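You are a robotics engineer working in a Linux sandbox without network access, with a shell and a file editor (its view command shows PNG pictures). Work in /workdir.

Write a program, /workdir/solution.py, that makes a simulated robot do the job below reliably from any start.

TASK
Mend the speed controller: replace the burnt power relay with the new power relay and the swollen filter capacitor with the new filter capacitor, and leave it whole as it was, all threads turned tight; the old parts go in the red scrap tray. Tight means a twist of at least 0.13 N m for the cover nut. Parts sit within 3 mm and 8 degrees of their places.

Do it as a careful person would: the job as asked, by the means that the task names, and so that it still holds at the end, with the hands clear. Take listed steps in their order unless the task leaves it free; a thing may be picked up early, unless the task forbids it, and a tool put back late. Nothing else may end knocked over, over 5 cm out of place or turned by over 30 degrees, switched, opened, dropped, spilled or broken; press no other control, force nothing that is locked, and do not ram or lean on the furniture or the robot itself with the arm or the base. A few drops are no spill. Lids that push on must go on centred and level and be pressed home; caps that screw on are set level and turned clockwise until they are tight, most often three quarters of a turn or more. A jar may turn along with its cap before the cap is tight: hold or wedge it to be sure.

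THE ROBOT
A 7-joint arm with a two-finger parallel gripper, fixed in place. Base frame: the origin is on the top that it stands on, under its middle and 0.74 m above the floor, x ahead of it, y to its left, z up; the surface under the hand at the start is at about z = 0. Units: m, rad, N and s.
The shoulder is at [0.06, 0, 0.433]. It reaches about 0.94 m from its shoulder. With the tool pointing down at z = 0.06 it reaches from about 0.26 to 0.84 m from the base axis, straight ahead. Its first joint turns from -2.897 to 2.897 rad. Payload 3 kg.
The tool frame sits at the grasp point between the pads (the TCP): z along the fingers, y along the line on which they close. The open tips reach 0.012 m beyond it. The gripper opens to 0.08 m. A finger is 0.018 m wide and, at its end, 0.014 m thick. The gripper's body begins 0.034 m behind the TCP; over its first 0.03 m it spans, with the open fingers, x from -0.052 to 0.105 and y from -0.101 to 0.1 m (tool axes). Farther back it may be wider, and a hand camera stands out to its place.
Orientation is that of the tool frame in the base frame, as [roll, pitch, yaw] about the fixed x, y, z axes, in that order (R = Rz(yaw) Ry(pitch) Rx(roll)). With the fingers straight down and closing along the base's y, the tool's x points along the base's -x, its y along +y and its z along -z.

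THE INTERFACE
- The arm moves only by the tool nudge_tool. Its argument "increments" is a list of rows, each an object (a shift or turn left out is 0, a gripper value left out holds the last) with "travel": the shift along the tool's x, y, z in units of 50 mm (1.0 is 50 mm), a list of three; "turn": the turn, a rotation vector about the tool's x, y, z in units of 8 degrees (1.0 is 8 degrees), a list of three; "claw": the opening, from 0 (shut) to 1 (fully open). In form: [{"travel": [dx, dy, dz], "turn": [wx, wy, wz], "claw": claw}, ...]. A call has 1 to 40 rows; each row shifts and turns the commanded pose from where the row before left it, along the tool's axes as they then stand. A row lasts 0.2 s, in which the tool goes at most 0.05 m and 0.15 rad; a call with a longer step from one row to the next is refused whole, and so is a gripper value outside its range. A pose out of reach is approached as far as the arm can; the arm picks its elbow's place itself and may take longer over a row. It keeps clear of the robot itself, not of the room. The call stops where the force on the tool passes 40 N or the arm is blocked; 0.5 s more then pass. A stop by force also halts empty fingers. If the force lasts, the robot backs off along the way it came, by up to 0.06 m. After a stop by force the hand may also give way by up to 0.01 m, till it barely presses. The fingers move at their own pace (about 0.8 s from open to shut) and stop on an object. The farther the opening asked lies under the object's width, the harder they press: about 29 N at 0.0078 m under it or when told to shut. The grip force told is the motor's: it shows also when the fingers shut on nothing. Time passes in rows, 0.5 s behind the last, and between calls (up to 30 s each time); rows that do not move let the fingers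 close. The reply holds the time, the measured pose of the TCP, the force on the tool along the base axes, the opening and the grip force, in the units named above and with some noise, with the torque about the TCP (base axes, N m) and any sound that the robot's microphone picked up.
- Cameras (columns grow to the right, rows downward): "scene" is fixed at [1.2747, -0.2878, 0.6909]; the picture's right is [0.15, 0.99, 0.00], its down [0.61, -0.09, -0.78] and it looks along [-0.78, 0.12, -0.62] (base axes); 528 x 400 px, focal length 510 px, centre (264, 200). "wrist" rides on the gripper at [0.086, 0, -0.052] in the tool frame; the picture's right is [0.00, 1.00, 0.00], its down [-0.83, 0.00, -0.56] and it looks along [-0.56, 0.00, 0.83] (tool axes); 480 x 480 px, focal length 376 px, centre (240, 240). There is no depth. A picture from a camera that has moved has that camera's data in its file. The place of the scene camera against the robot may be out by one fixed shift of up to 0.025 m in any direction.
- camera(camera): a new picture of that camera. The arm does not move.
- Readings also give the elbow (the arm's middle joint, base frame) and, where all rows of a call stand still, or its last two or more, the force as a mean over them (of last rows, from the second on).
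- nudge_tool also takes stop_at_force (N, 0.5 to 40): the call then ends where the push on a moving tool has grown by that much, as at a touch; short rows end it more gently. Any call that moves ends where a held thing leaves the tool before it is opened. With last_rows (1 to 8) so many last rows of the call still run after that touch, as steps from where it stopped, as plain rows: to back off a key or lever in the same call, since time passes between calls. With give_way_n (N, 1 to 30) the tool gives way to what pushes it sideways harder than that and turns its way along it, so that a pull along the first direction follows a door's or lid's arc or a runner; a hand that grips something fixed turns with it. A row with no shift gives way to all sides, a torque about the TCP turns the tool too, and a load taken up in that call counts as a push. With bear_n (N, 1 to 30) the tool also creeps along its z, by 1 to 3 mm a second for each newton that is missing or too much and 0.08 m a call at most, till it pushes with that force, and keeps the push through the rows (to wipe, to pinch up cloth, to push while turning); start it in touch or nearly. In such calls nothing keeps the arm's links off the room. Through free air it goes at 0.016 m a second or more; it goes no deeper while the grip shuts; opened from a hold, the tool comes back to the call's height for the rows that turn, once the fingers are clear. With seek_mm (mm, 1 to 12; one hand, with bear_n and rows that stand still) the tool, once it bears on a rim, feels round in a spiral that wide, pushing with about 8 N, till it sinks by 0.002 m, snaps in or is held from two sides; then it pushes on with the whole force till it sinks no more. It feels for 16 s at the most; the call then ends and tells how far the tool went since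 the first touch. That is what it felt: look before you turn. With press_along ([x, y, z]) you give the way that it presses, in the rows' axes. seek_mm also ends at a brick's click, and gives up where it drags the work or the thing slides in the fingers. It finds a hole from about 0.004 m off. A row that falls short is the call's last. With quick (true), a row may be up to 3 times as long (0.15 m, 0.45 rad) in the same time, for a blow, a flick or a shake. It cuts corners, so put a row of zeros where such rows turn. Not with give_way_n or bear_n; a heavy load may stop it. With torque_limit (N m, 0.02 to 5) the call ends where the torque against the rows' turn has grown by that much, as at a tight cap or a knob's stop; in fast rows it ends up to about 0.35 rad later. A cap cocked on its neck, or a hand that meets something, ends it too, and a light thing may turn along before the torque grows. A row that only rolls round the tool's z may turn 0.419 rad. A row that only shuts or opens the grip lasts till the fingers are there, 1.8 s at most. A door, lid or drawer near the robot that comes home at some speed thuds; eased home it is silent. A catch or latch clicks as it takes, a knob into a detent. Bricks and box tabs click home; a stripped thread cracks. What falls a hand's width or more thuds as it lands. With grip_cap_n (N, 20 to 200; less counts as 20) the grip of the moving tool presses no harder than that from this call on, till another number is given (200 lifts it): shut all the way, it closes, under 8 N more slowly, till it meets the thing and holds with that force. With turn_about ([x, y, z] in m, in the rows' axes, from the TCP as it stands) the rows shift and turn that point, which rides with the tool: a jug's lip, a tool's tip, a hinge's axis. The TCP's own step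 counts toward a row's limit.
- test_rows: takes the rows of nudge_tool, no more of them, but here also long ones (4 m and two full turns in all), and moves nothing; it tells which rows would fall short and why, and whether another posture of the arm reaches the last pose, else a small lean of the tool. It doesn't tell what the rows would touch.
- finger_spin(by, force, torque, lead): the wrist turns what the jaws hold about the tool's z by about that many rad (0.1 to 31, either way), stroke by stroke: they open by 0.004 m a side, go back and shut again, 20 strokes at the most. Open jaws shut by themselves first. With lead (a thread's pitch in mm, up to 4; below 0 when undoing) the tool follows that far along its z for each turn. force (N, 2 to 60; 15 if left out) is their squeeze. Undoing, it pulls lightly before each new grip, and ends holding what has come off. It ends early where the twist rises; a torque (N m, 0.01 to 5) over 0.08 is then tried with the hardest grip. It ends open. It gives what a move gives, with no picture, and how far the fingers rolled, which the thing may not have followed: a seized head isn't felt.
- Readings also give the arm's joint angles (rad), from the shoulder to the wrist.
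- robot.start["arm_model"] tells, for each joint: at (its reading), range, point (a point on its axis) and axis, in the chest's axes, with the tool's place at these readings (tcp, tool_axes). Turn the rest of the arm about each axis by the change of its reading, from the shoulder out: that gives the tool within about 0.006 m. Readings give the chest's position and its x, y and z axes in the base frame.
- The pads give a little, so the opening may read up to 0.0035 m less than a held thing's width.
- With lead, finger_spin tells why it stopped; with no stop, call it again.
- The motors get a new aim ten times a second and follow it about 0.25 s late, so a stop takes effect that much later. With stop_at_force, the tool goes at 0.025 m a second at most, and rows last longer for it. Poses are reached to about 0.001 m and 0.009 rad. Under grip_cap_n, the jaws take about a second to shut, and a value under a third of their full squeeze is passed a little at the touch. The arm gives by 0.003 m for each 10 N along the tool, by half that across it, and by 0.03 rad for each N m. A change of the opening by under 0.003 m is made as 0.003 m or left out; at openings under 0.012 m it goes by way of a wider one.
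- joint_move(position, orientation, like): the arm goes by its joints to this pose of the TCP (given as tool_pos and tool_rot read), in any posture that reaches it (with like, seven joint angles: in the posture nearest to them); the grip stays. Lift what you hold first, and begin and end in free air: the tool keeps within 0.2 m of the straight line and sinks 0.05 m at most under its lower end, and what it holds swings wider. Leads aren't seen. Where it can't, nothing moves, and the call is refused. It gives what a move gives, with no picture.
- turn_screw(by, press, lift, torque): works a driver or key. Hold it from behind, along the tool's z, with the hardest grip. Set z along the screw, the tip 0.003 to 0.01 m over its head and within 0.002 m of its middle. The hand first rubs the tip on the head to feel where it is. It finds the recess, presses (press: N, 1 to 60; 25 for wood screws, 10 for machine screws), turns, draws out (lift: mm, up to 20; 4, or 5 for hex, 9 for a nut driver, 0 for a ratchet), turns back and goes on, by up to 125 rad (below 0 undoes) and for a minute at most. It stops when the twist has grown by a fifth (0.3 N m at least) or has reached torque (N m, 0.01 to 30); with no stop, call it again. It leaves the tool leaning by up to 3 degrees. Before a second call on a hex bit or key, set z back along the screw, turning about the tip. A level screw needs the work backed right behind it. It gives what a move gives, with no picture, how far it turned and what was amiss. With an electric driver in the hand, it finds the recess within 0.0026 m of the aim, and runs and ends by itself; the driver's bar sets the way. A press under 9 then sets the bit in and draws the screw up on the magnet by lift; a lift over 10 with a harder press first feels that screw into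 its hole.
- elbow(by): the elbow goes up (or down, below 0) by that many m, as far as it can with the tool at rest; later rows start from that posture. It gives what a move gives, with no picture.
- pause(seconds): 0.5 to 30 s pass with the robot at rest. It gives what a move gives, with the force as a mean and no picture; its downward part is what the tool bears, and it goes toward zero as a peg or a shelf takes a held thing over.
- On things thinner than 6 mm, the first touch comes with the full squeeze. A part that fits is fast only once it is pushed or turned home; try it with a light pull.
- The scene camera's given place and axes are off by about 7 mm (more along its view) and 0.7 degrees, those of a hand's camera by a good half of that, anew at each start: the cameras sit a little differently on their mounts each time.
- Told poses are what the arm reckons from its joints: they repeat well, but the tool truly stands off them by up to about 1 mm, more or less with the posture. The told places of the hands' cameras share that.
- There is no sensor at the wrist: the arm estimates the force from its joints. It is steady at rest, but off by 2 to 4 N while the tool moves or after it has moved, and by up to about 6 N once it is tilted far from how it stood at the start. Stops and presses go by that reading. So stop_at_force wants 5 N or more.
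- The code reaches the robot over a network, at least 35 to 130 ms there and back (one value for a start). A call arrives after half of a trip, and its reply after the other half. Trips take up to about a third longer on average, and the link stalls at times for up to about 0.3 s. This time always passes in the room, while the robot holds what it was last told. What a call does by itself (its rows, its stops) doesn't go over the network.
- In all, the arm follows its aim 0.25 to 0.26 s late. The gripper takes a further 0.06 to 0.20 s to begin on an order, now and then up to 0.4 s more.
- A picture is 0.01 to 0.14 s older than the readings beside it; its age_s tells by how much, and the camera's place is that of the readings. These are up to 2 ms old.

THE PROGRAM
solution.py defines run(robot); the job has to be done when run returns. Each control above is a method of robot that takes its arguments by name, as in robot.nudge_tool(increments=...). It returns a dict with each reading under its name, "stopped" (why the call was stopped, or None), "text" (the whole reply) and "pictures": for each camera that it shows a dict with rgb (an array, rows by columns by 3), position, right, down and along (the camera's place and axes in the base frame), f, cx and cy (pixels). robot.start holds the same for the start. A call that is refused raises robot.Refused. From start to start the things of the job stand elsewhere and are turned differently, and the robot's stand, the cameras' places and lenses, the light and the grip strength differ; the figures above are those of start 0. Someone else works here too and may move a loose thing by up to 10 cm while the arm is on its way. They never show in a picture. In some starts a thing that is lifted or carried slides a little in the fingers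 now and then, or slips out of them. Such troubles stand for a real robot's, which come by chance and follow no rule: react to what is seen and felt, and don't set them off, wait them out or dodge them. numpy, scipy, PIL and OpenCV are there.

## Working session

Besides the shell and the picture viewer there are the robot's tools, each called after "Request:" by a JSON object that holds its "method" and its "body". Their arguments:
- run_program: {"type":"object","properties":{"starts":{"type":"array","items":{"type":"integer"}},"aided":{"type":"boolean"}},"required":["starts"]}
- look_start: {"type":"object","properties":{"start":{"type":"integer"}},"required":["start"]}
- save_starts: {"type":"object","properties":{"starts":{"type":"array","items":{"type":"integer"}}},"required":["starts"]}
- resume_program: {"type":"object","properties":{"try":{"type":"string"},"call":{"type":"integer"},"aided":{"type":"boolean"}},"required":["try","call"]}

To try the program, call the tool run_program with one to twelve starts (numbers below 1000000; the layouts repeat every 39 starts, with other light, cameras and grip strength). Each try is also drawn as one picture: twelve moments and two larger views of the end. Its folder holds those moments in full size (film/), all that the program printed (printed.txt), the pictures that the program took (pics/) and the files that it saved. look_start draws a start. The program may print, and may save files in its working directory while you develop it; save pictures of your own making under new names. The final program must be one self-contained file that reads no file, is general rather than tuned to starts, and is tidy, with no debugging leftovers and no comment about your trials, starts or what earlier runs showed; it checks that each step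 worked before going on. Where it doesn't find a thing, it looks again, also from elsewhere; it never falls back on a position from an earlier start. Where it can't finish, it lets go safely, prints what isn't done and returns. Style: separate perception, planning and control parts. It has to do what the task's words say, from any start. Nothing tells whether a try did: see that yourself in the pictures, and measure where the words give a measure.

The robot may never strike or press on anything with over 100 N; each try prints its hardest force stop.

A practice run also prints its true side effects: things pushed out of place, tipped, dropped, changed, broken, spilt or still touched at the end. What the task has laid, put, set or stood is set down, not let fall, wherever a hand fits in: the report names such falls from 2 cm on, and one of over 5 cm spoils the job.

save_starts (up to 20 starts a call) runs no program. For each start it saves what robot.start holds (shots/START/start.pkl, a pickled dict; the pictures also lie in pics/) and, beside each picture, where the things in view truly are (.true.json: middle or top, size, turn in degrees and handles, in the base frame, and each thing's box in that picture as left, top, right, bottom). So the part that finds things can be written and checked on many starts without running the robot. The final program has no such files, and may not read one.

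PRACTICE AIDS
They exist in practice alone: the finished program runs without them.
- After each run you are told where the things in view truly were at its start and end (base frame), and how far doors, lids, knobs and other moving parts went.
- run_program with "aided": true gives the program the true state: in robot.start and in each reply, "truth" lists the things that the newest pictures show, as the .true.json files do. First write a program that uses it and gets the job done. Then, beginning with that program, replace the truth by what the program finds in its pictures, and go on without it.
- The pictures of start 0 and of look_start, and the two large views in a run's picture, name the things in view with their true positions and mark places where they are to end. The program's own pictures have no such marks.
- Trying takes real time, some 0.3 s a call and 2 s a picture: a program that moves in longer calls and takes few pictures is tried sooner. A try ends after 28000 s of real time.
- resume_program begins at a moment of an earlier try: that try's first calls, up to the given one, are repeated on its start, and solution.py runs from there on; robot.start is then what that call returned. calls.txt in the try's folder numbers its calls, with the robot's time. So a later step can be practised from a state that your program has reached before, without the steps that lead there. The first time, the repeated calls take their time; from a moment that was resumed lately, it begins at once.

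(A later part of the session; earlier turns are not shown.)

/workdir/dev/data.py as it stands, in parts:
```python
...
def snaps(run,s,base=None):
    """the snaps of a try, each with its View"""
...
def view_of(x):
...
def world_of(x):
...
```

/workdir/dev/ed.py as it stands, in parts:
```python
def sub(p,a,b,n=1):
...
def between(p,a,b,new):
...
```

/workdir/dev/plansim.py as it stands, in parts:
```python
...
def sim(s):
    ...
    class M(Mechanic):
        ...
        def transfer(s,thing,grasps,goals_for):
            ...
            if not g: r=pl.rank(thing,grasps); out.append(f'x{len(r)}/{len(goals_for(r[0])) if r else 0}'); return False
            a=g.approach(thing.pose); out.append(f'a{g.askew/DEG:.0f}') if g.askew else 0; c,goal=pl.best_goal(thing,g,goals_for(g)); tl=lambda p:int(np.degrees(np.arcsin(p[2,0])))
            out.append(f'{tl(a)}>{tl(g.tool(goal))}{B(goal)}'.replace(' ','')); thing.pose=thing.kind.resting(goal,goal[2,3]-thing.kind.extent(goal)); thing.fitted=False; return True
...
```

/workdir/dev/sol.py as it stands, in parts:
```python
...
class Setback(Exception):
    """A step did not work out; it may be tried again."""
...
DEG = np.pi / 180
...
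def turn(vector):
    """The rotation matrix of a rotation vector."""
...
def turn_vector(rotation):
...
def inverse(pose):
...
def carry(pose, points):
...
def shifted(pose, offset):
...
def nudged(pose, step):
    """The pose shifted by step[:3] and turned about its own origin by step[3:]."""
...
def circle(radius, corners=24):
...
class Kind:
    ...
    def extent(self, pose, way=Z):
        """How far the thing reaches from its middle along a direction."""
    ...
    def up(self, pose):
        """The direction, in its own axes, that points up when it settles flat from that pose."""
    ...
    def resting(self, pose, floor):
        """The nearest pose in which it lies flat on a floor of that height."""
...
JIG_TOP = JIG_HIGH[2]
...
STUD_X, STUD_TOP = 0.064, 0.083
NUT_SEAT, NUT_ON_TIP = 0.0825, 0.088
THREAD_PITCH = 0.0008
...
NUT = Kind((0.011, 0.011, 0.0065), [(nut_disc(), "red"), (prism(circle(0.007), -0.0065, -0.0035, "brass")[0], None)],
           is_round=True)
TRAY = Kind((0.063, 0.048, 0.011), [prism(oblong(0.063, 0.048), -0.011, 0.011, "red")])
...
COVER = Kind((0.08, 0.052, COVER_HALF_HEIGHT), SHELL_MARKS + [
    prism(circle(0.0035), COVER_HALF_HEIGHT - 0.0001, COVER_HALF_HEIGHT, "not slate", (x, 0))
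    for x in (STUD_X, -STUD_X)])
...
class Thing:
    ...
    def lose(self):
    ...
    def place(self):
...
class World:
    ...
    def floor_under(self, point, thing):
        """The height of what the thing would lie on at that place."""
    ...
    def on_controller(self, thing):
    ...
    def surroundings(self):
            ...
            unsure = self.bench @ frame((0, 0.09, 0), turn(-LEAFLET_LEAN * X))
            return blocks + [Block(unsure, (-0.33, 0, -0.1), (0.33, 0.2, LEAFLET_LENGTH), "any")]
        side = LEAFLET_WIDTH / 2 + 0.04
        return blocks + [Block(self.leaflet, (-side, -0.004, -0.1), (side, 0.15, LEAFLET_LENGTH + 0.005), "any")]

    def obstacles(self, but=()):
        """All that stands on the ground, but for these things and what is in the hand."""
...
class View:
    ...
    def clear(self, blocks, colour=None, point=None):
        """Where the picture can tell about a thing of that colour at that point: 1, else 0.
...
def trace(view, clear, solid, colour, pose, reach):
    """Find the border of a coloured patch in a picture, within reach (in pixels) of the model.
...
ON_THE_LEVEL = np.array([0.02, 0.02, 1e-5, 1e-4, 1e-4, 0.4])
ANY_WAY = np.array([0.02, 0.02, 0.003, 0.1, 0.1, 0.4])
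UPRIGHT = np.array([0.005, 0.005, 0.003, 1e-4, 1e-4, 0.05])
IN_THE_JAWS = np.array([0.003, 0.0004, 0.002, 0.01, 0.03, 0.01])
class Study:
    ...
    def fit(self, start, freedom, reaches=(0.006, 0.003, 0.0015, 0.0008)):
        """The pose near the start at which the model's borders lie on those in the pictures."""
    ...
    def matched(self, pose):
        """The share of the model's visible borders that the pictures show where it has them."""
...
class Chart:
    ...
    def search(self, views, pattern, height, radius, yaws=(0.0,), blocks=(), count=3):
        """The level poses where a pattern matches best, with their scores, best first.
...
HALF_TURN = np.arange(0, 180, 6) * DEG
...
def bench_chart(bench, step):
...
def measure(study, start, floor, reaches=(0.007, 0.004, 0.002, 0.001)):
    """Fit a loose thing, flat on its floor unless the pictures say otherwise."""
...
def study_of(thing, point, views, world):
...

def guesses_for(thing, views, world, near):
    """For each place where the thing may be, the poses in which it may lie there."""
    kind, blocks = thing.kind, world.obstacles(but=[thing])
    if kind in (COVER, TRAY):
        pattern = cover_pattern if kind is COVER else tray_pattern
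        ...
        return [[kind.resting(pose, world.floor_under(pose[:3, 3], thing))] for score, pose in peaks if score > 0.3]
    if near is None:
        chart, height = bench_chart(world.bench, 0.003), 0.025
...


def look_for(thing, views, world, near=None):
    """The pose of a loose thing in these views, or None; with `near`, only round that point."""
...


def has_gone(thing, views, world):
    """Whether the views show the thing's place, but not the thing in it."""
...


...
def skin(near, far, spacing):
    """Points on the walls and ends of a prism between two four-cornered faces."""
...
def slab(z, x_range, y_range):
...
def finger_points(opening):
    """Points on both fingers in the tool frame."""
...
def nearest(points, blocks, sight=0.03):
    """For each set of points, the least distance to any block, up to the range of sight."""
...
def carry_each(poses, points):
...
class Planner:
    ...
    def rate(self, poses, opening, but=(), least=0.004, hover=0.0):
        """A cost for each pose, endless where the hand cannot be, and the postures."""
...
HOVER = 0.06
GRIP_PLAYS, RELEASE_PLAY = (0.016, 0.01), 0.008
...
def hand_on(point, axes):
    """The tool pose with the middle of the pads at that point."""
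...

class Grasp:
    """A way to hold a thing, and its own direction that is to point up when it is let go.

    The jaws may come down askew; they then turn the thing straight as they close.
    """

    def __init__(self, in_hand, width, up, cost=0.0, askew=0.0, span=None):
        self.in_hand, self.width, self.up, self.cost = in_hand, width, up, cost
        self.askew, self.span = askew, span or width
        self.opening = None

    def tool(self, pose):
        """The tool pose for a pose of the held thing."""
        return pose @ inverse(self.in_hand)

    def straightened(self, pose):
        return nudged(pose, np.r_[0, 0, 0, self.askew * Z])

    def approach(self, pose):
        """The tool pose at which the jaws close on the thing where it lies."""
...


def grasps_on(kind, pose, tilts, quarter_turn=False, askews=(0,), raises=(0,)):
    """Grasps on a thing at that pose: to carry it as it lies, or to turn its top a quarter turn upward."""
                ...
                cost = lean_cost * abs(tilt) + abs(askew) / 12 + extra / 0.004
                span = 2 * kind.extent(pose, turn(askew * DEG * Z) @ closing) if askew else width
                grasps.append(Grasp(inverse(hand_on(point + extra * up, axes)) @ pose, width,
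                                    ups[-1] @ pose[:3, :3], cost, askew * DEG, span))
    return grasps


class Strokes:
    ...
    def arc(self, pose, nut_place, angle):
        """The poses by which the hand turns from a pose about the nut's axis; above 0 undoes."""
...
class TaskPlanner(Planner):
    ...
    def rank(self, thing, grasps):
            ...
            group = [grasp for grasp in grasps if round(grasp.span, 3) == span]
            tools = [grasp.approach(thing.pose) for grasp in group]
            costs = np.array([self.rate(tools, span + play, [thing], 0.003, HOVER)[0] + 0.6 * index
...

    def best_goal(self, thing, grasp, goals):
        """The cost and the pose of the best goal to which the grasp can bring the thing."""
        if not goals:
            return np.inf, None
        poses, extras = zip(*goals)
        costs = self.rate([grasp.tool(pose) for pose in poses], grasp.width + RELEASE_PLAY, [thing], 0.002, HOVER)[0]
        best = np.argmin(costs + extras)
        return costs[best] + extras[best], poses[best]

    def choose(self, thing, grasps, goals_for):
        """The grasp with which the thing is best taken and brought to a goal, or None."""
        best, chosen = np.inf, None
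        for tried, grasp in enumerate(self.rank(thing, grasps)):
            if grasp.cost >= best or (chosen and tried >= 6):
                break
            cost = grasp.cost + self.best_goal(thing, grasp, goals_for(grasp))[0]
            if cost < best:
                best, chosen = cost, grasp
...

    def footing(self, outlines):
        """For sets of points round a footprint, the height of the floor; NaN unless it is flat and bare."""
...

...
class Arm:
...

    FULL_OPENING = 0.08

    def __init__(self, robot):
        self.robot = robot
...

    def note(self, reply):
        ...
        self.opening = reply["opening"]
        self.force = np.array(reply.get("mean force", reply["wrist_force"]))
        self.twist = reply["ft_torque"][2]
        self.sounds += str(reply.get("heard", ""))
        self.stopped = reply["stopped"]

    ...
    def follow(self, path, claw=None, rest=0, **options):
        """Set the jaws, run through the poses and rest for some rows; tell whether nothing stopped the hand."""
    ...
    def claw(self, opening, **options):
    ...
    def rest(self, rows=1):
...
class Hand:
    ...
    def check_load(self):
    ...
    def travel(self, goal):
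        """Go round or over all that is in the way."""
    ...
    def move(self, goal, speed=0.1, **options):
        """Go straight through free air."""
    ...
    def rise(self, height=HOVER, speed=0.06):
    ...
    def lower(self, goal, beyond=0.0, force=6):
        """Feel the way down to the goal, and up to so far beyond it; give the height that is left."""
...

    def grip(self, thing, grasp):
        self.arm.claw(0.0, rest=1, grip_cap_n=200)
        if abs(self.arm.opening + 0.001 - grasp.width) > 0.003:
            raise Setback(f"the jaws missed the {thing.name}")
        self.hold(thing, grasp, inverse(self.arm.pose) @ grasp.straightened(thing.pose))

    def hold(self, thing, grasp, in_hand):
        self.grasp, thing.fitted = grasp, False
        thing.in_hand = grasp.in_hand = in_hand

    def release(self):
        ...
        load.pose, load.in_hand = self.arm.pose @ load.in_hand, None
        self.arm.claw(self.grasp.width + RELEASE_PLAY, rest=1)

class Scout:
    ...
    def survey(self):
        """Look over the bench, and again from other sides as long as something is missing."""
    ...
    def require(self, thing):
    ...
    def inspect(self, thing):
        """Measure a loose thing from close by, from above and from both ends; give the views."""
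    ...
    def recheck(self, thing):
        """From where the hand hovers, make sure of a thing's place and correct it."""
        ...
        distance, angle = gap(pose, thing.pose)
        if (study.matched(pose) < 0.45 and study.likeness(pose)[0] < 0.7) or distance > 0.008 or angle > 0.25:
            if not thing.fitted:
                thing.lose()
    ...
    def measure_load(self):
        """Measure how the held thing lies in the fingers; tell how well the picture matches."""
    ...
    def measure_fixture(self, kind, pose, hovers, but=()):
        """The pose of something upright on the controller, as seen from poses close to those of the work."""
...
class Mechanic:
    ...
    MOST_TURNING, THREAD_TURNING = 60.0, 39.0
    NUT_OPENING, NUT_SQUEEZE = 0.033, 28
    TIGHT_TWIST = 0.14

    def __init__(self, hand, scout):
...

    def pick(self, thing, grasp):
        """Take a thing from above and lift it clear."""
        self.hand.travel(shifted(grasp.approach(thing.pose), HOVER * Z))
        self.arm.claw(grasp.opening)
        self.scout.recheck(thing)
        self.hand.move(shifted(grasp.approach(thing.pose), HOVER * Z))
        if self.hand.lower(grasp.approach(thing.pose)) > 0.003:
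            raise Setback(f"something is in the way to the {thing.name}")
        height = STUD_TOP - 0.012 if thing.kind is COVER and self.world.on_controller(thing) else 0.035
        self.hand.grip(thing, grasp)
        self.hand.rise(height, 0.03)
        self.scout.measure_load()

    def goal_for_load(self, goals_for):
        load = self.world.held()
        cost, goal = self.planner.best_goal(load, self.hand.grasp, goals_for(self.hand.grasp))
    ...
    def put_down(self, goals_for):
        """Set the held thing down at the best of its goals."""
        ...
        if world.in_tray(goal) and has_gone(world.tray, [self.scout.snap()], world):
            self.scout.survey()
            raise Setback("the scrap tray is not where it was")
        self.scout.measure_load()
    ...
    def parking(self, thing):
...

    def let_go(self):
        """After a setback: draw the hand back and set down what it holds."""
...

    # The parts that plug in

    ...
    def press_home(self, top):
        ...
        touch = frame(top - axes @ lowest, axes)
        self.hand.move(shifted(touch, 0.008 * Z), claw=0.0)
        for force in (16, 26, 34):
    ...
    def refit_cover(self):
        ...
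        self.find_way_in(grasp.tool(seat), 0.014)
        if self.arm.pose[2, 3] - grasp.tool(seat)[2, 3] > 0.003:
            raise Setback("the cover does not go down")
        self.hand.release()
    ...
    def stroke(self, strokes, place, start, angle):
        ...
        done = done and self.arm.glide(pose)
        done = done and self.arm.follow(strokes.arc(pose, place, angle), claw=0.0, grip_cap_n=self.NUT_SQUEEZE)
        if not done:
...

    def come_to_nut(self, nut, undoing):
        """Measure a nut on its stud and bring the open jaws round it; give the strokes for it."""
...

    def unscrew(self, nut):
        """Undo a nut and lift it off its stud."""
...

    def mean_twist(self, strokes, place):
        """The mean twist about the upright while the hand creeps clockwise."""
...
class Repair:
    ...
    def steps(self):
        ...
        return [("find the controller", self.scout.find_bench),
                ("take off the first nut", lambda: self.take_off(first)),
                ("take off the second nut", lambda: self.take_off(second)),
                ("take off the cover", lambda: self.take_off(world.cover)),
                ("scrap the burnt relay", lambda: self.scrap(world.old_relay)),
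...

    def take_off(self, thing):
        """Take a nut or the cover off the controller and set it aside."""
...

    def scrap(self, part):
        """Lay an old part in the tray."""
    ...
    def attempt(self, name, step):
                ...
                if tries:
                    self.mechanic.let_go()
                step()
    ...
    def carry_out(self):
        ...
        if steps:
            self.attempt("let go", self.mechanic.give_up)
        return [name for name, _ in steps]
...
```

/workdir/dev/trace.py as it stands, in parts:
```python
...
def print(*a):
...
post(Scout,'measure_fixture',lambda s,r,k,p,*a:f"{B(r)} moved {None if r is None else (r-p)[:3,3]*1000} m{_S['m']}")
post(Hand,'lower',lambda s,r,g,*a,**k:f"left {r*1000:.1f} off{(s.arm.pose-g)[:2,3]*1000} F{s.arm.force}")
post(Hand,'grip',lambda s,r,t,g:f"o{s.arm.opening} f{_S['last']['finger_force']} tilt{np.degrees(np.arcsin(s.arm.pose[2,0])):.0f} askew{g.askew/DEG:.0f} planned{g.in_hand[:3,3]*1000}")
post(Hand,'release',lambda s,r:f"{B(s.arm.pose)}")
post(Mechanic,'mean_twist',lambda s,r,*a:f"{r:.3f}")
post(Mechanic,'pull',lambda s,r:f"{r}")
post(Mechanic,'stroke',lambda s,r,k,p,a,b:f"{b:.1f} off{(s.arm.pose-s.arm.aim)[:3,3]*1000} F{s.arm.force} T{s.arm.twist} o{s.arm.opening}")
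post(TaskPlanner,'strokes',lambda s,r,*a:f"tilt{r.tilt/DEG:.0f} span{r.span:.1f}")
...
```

View /workdir/tmp/m1.png

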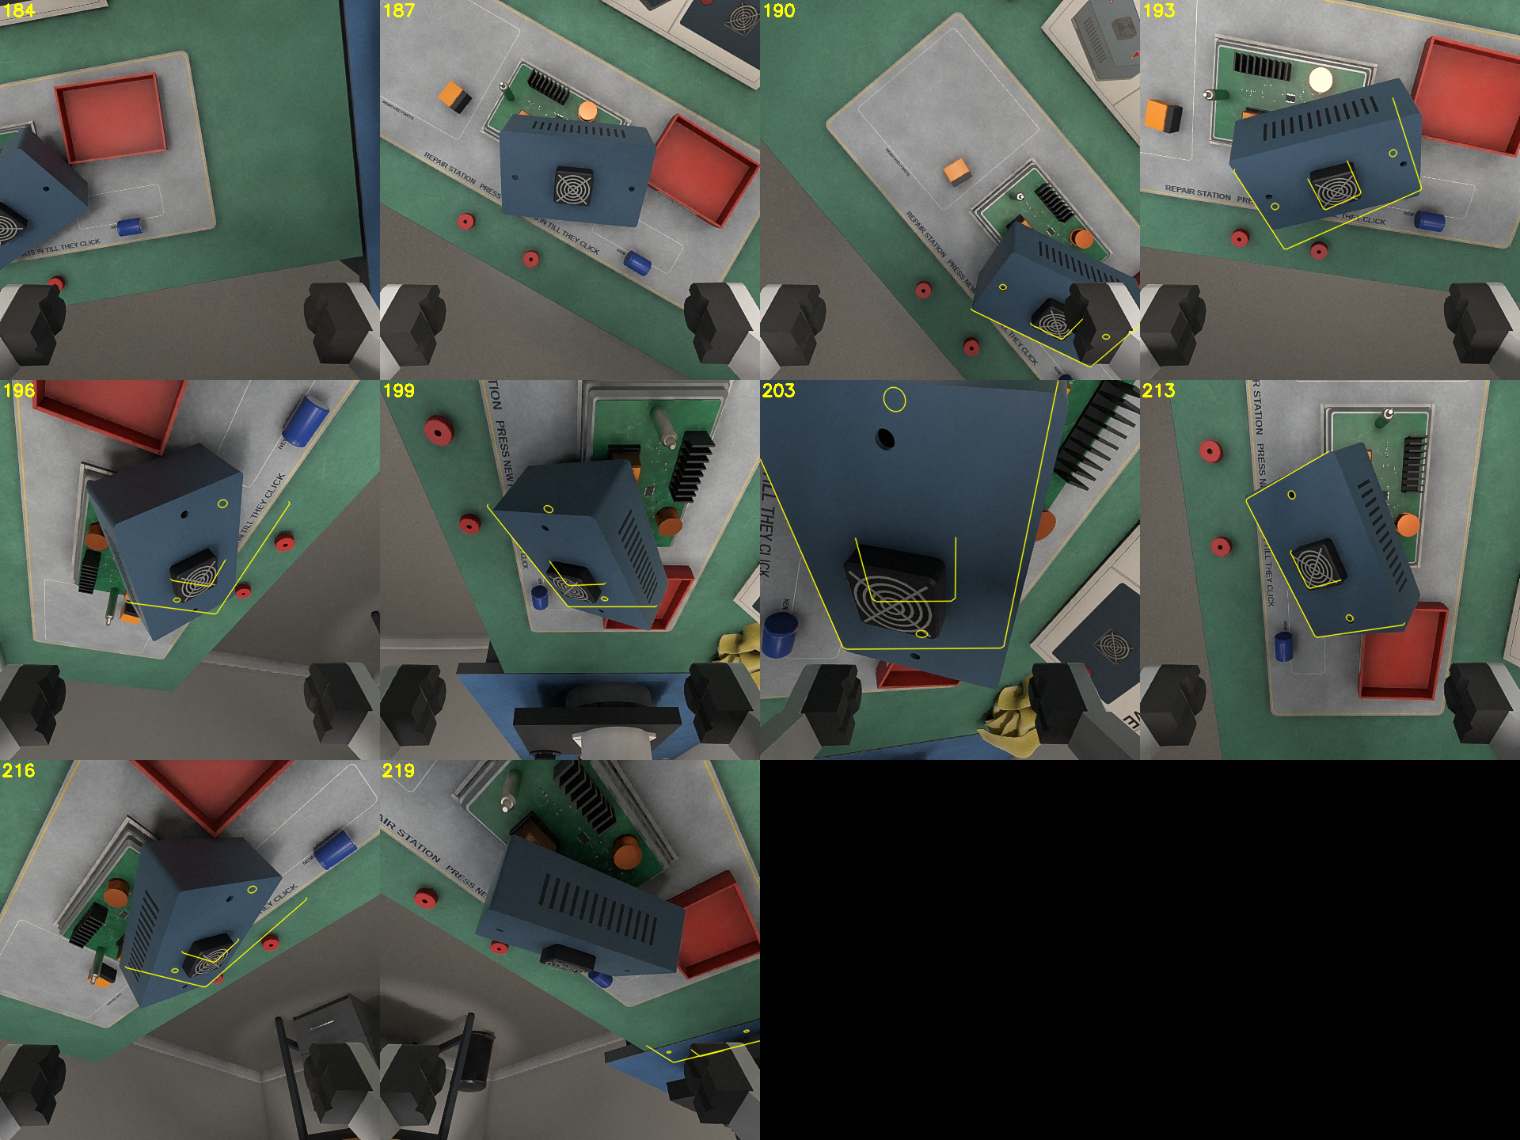

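```bash
cd /workdir/dev; python - <<'E'
from ed import *
# leaflet
sub('src/10_things.py','(-0.33, 0, -0.1)','(-0.33, 0, 0)')
sub('src/10_things.py','(-side, -0.004, -0.1)','(-side, -0.004, 0)')
# askew grasps
between('src/34_grasp.py','class Grasp:','def grasps_on','''class Grasp:
    """A way to hold a thing, and its own direction that is to point up when it is let go.

    The jaws may stand askew to its faces; they then need a span that is more than its width.
    """

    def __init__(self, in_hand, width, up, cost=0.0, askew=0.0, span=None):
        self.in_hand, self.width, self.up, self.cost = in_hand, width, up, cost
        self.askew, self.span = askew, span or width
        self.opening = None

    def tool(self, pose):
        """The tool pose for a pose of the thing."""
        return pose @ inverse(self.in_hand)


''')
sub('src/34_grasp.py','''                span = 2 * kind.extent(pose, turn(askew * DEG * Z) @ closing) if askew else width
                grasps.append(Grasp(inverse(hand_on(point + extra * up, axes)) @ pose, width,
                                    ups[-1] @ pose[:3, :3], cost, askew * DEG, span))
''','''                tool = hand_on(point + extra * up, turn(askew * DEG * Z) @ axes)
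                span = 2 * kind.extent(pose, tool[:3, 1]) if askew else width
                grasps.append(Grasp(inverse(tool) @ pose, width, ups[-1] @ pose[:3, :3], cost, askew * DEG, span))
''')
sub('src/34_grasp.py','grasp.approach(','grasp.tool(',0)
sub('dev/plansim.py','g.approach(','g.tool(',0)
between('src/34_grasp.py','    def best_goal','    def choose','''    def best_goal(self, thing, grasp, goals):
        """The cost and the pose of the best goal to which the grasp can bring the thing.

        Finger tips that stand out a little below the thing may touch down before it.
        """
        if not goals:
            return np.inf, None
        poses, extras = zip(*goals)
        opening = grasp.span + RELEASE_PLAY
        tools = np.array([grasp.tool(pose) for pose in poses])
        floors = np.array([pose[2, 3] - thing.kind.extent(pose) for pose in poses])
        short = np.clip(floors + 0.0015 - carry_each(tools, finger_points(opening))[..., 2].min(axis=1), 0, 0.007)
        tools[:, 2, 3] += short
        costs = self.rate(tools, opening, [thing], 0.002, HOVER)[0] + extras + short / 0.002
        return costs.min(), poses[np.argmin(costs)]

''')
sub('src/34_grasp.py','''    def footing(self, outlines):''','''    def lies_clear(self, thing):
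        """Whether a thing lies apart from all others."""
        x, y, z = thing.kind.half
        points = carry(thing.pose, skin(slab(-z, (-x, x), (-y, y)), slab(z, (-x, x), (-y, y)), 0.01))
        return nearest(points, self.world.obstacles([thing])) > 0.008

    def footing(self, outlines):''')
between('src/40_arm.py','    def grip(self','    def hold(','''    def grip(self, thing, grasp):
        """Shut the jaws on a thing; standing askew, they may turn it straight or hold it by its edges."""
        self.arm.claw(0.0, rest=1)
        held = self.arm.opening + 0.001
        if not grasp.width - 0.003 < held < grasp.span + 0.003:
            raise Setback(f"the jaws missed the {thing.name}")
        turned = grasp.askew * (held < (grasp.width + grasp.span) / 2)
        self.hold(thing, grasp, inverse(self.arm.pose) @ nudged(thing.pose, np.r_[0, 0, 0, turned * Z]))

''')
sub('src/40_arm.py','self.arm.claw(self.grasp.width + RELEASE_PLAY, rest=1)','self.arm.claw(self.arm.opening + 0.001 + RELEASE_PLAY, rest=1)')
between('src/44_skills.py','    def pick(self','    def goal_for_load','''    def pick(self, thing, grasp):
        """Take a thing from above, square to its top, and lift it clear."""
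        above = HOVER * thing.pose[:3, :3] @ thing.kind.up(thing.pose)
        self.hand.travel(shifted(grasp.tool(thing.pose), above))
        self.arm.claw(grasp.opening)
        self.scout.recheck(thing)
        self.hand.move(shifted(grasp.tool(thing.pose), above))
        if self.hand.lower(grasp.tool(thing.pose)) > 0.003:
            raise Setback(f"something is in the way to the {thing.name}")
        height = STUD_TOP - 0.012 if thing.kind is COVER and not self.planner.lies_clear(thing) else 0.035
        self.hand.grip(thing, grasp)
        self.hand.rise(height, 0.03)
        self.scout.measure_load()

''')
between('src/44_skills.py','    def let_go(self','    # The parts that plug in','''    def let_go(self, anywhere):
        """After a setback: draw the hand back and set down what it holds, if need be right below."""
        self.arm.rest(2)
        self.hand.check_load()
        load = self.world.held()
        if not load:
            self.arm.claw(max(0.03, self.arm.opening + 0.006))
        self.hand.rise(np.clip(0.16 - self.arm.pose[2, 3], 0, 0.075))
        if load:
            self.scout.measure_load()
            try:
                self.put_down(self.parking(load))
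            except Setback:
                if not (anywhere and self.world.held()):
                    raise
                self.hand.lower(shifted(self.arm.aim, -self.arm.aim[2, 3] * Z))
                self.hand.release()
                self.hand.rise()

''')
sub('src/44_skills.py','''        if self.arm.pose[2, 3] - grasp.tool(seat)[2, 3] > 0.003:
''','''        self.scout.measure_load()
        if self.arm.pose[2, 3] - grasp.tool(seat)[2, 3] > 0.003:
''')
sub('src/44_skills.py','''    NUT_OPENING, NUT_SQUEEZE = 0.033, 28
    TIGHT_TWIST = 0.14
''','''    NUT_OPENING = 0.033
    TIGHT_TWIST = 0.16
''')
sub('src/44_skills.py',', claw=0.0, grip_cap_n=self.NUT_SQUEEZE)',', claw=0.0)')
between('src/44_skills.py','    def come_to_nut','    def unscrew','''    def measure_nut(self, nut, strokes, headings):
        """Measure a nut on its stud, from above it at these headings."""
        self.arm.claw(self.NUT_OPENING)
        found = self.scout.measure_fixture(
            NUT, nut.pose, [shifted(strokes.pose(nut.place, heading), HOVER * Z) for heading in headings], [nut])
        if found is None:
            nut.lose()
            raise Setback(f"the {nut.name} is not on its stud")
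        nut.pose = found

    def come_to_nut(self, nut, undoing):
        """Bring the open jaws round a nut on its stud; give the strokes for it."""
        strokes = self.planner.strokes(nut, nut.place)
        headings = (strokes.high, strokes.low) if undoing else (strokes.low, strokes.high)
        self.measure_nut(nut, strokes, headings)
        pose = strokes.pose(nut.place, headings[1])
        self.hand.move(shifted(pose, HOVER * Z))
        if self.hand.lower(pose) > 0.002:
            raise Setback(f"something is in the way to the {nut.name}")
        return strokes

''')
between('src/44_skills.py','    def mean_twist',None,'''    def creep(self, strokes, place, steps):
        """Turn clockwise in small steps; give for each the twist that the wrist's lag stands for."""
        lags = []
        for _ in range(steps):
            self.arm.follow(strokes.arc(self.arm.aim, place, -0.025))
            lags.append(turn_vector(self.arm.pose[:3, :3] @ self.arm.aim[:3, :3].T)[2])
        return np.array(lags) / self.arm.GIVE

    def resisting_twist(self, strokes, place):
        """The twist that a nut withstands. It comes in waves as the pads slip over the nut's ribs."""
        self.stroke(strokes, place, strokes.high, -0.25)
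        loaded = np.convolve(self.creep(strokes, place, 24), np.ones(6) / 6, "valid").max()
        self.arm.follow(strokes.arc(self.arm.aim, place, 0.6), claw=self.NUT_OPENING)
        self.arm.follow(strokes.arc(self.arm.aim, place, -0.15))
        return loaded - self.creep(strokes, place, 12).mean()

    def tighten(self, nut, strokes):
        """Turn a nut until the fingers slip on it; make sure of the twist and that it is down on the cover."""
        for turned in np.arange(strokes.span, self.MOST_TURNING, strokes.span):
            self.stroke(strokes, nut.place, strokes.high, -strokes.span)
            drop = min(THREAD_PITCH * strokes.span / (2 * np.pi), max(0.0, nut.place[2] - NUT_SEAT))
            nut.pose = shifted(nut.pose, -drop * Z)
            if turned >= self.THREAD_TURNING and self.resisting_twist(strokes, nut.place) > self.TIGHT_TWIST:
                break
        else:
            raise Setback(f"the {nut.name} does not come tight")
        self.hand.rise()
        self.measure_nut(nut, strokes, (strokes.high, strokes.low))
        if nut.place[2] > NUT_SEAT + 0.003:
            self.unscrew(nut)
            raise Setback(f"the {nut.name} has jammed on its thread")
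''')
sub('src/40_arm.py','''    FULL_OPENING = 0.08
''','''    FULL_OPENING = 0.08
    GIVE = 0.03  # rad for each N m
''')
sub('src/40_arm.py','''        self.twist = reply["ft_torque"][2]
''','')
sub('src/40_arm.py','''        self.force = np.array(reply.get("mean force", reply["wrist_force"]))
''','')
# job
between('src/50_job.py','    def take_off','    def scrap','''    def take_off_nut(self, nut):
        if nut.fitted:
            self.mechanic.unscrew(nut)
            self.mechanic.put_down(self.mechanic.parking(nut))
        else:
            self.scout.inspect(nut)
            if self.world.on_controller(nut):
                self.mechanic.bring(nut, self.mechanic.parking(nut))

    def set_cover_aside(self):
        """See to it that the cover lies apart from the controller and all other things."""
        cover = self.world.cover
        self.scout.survey()
        self.scout.require(cover)
        if not self.hand.planner.lies_clear(cover):
            if not cover.fitted:
                self.scout.inspect(cover)
            self.mechanic.bring(cover, self.mechanic.parking(cover))

''')
sub('src/50_job.py','lambda: self.take_off(first)','lambda: self.take_off_nut(first)')
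sub('src/50_job.py','lambda: self.take_off(second)','lambda: self.take_off_nut(second)')
sub('src/50_job.py','lambda: self.take_off(world.cover)','self.set_cover_aside')
sub('src/50_job.py','''            self.scout.survey()
            self.mechanic.refit_cover()''','''            self.set_cover_aside()
            self.mechanic.refit_cover()''')
sub('src/50_job.py','self.mechanic.let_go()','self.mechanic.let_go(anywhere=tries > 1)')
sub('src/50_job.py','self.attempt("let go", self.mechanic.give_up)','self.attempt("let go", lambda: self.mechanic.let_go(anywhere=True))')
# cover search
between('src/22_find.py','def guesses_for','    if near is None:','''def guesses_for(thing, views, world, near):
    """For each place where a small thing may be, the poses in which it may lie there."""
    kind, blocks = thing.kind, world.obstacles(but=[thing])
''')
between('src/22_find.py','def look_for','def has_gone','''def small_sightings(thing, views, world, near):
    """Fits of a small thing, each with its study."""
    for starts in guesses_for(thing, views, world, near):
        study = study_of(thing, starts[0][:3, 3], views, world)
        rough = [study.fit(start, ON_THE_LEVEL, (0.008, 0.004)) for start in starts]
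        for start in sorted(rough, key=lambda pose: -study.likeness(pose)[0])[:6]:
            yield study, measure(study, start, world.floor_under(start[:3, 3], thing))


def large_sightings(thing, views, world):
    """The best fits of the cover or the tray, each with its study. The cover may lean on something."""
    kind = thing.kind
    peaks = bench_chart(world.bench, 0.004).search(
        views, cover_pattern if kind is COVER else tray_pattern, JIG_TOP + 2 * kind.half[2], 0.12, HALF_TURN,
        world.obstacles(but=[thing]), count=2)
    for peak in [pose for score, pose in peaks if score > 0.3]:
        floor = world.floor_under(peak[:3, 3], thing)
        study, flat = study_of(thing, peak[:3, 3], views, world), kind.resting(peak, floor)
        poses = [measure(study, flat, floor)]
        if kind is COVER and study.matched(poses[0]) < 0.8:
            leans = np.vstack([(0, 0), circle(0.25, 4), circle(0.55, 8)])
            for lean, yaw in itertools.product(leans, (0, -0.3, 0.3)):
                start = nudged(flat, np.r_[0, 0, 0.025, lean, yaw])
                poses.append(measure(study, study.fit(start, TUMBLED, (0.03, 0.03, 0.02, 0.015, 0.01)), floor))
        best = max(poses, key=study.matched)
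        if study.matched(best) > 0.5:
            yield study, best


def look_for(thing, views, world, near=None):
    """The pose of a loose thing in these views, or None; with `near`, a small one only round that point."""
    if not views:
        return None
    best, found = 0.5, None
    large = thing.kind in (COVER, TRAY)
    for study, pose in large_sightings(thing, views, world) if large else small_sightings(thing, views, world, near):
        likeness, showing = study.likeness(pose)
        if likeness > best and showing > 0.4:
            best, found = likeness, pose
    return found


''')
sub('src/20_see.py','''UPRIGHT = ''','''TUMBLED = np.array([0.03, 0.03, 0.03, 0.5, 0.5, 0.5])
UPRIGHT = ''')
sub('src/42_scout.py','''        if (study.matched(pose) < 0.45 and study.likeness(pose)[0] < 0.7) or distance > 0.008 or angle > 0.25:
''','''        alike = study.matched(pose) > 0.45 or (thing.kind is not COVER and study.likeness(pose)[0] > 0.7)
        if not alike or distance > 0.008 or angle > 0.25:
''')
# trace
sub('dev/trace.py',"F{s.arm.force}\")\npost(Hand,'grip'","F{_S['last']['wrist_force']}\")\npost(Hand,'grip'")
sub('dev/trace.py',"post(Mechanic,'mean_twist',lambda s,r,*a:f\"{r:.3f}\")","post(Mechanic,'creep',lambda s,r,*a:' '.join(f'{x*100:.0f}' for x in r))")
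sub('dev/trace.py',"F{s.arm.force} T{s.arm.twist} o","F{_S['last']['wrist_force']} o")
E
./mk.sh; cat > t15.py <<'E'
from data import *
from sol import *
import time
np.set_printoptions(precision=1,suppress=True)
def test(run,s,lo,hi):
    S=[x for x in snaps(run,s) if lo<=x['call']<=hi]; w=world_of(S[-1]); views=[view_of(x) for x in S]; t=w.cover; t.pose=None; t.in_hand=None
    tr=[q for x in S for q in x['truth'] if q['name']=='vented cover'][0]; t0=time.time()
    p=look_for(t,views,w)
    if p is None: print(s,lo,hi,'LOST',f'{time.time()-t0:.1f}s'); return
    st=study_of(t,p[:3,3],views,w); print(s,lo,hi,len(views),(carry(p,0.007*Z)-tr['centre'])*1000,f"up{np.degrees(np.arccos(min(1,p[2,2]))):.0f}/{tr['tilt']} l{st.likeness(p)[0]:.2f} m{st.matched(p):.2f} {time.time()-t0:.1f}s")
if __name__=='__main__':
  for lo,hi in ((184,190),(193,193),(193,196),(193,199),(213,213),(213,216),(213,219),(220,228)): test(22,15,lo,hi)
  test(21,2,413,419); test(21,10,496,502); test(21,5,532,545); test(22,16,531,538)
E
python t15.py
```

```text
15 184 190 3 [ 0.4  0.  -4.4] up28/31 l0.96 m0.86 0.8s
15 193 193 1 [ 0.8 -0.3  0. ] up30/31 l0.98 m0.88 1.5s
15 193 196 2 [ 0.8 -0.4  0. ] up30/31 l0.98 m0.87 1.6s
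15 193 199 3 [ 0.8 -0.3  0.2] up30/31 l0.98 m0.87 2.7s
15 213 213 1 [ 1.  -1.1 -0.6] up30/31 l0.98 m0.92 1.6s
15 213 216 2 [ 1.2 -1.2  0.3] up30/31 l0.98 m0.89 1.6s
15 213 219 LOST 1.1s
15 220 228 3 [ 0.9 -0.6 -0.4] up30/31 l0.97 m0.86 2.6s
2 413 419 LOST 2.5s
10 496 502 LOST 0.9s
5 532 545 3 [ 0.3 -1.2 -0.3] up10/10 l0.98 m0.84 2.5s
16 531 538 3 [-0.3  0.4  0. ] up0/0 l0.97 m0.85 0.6s
```

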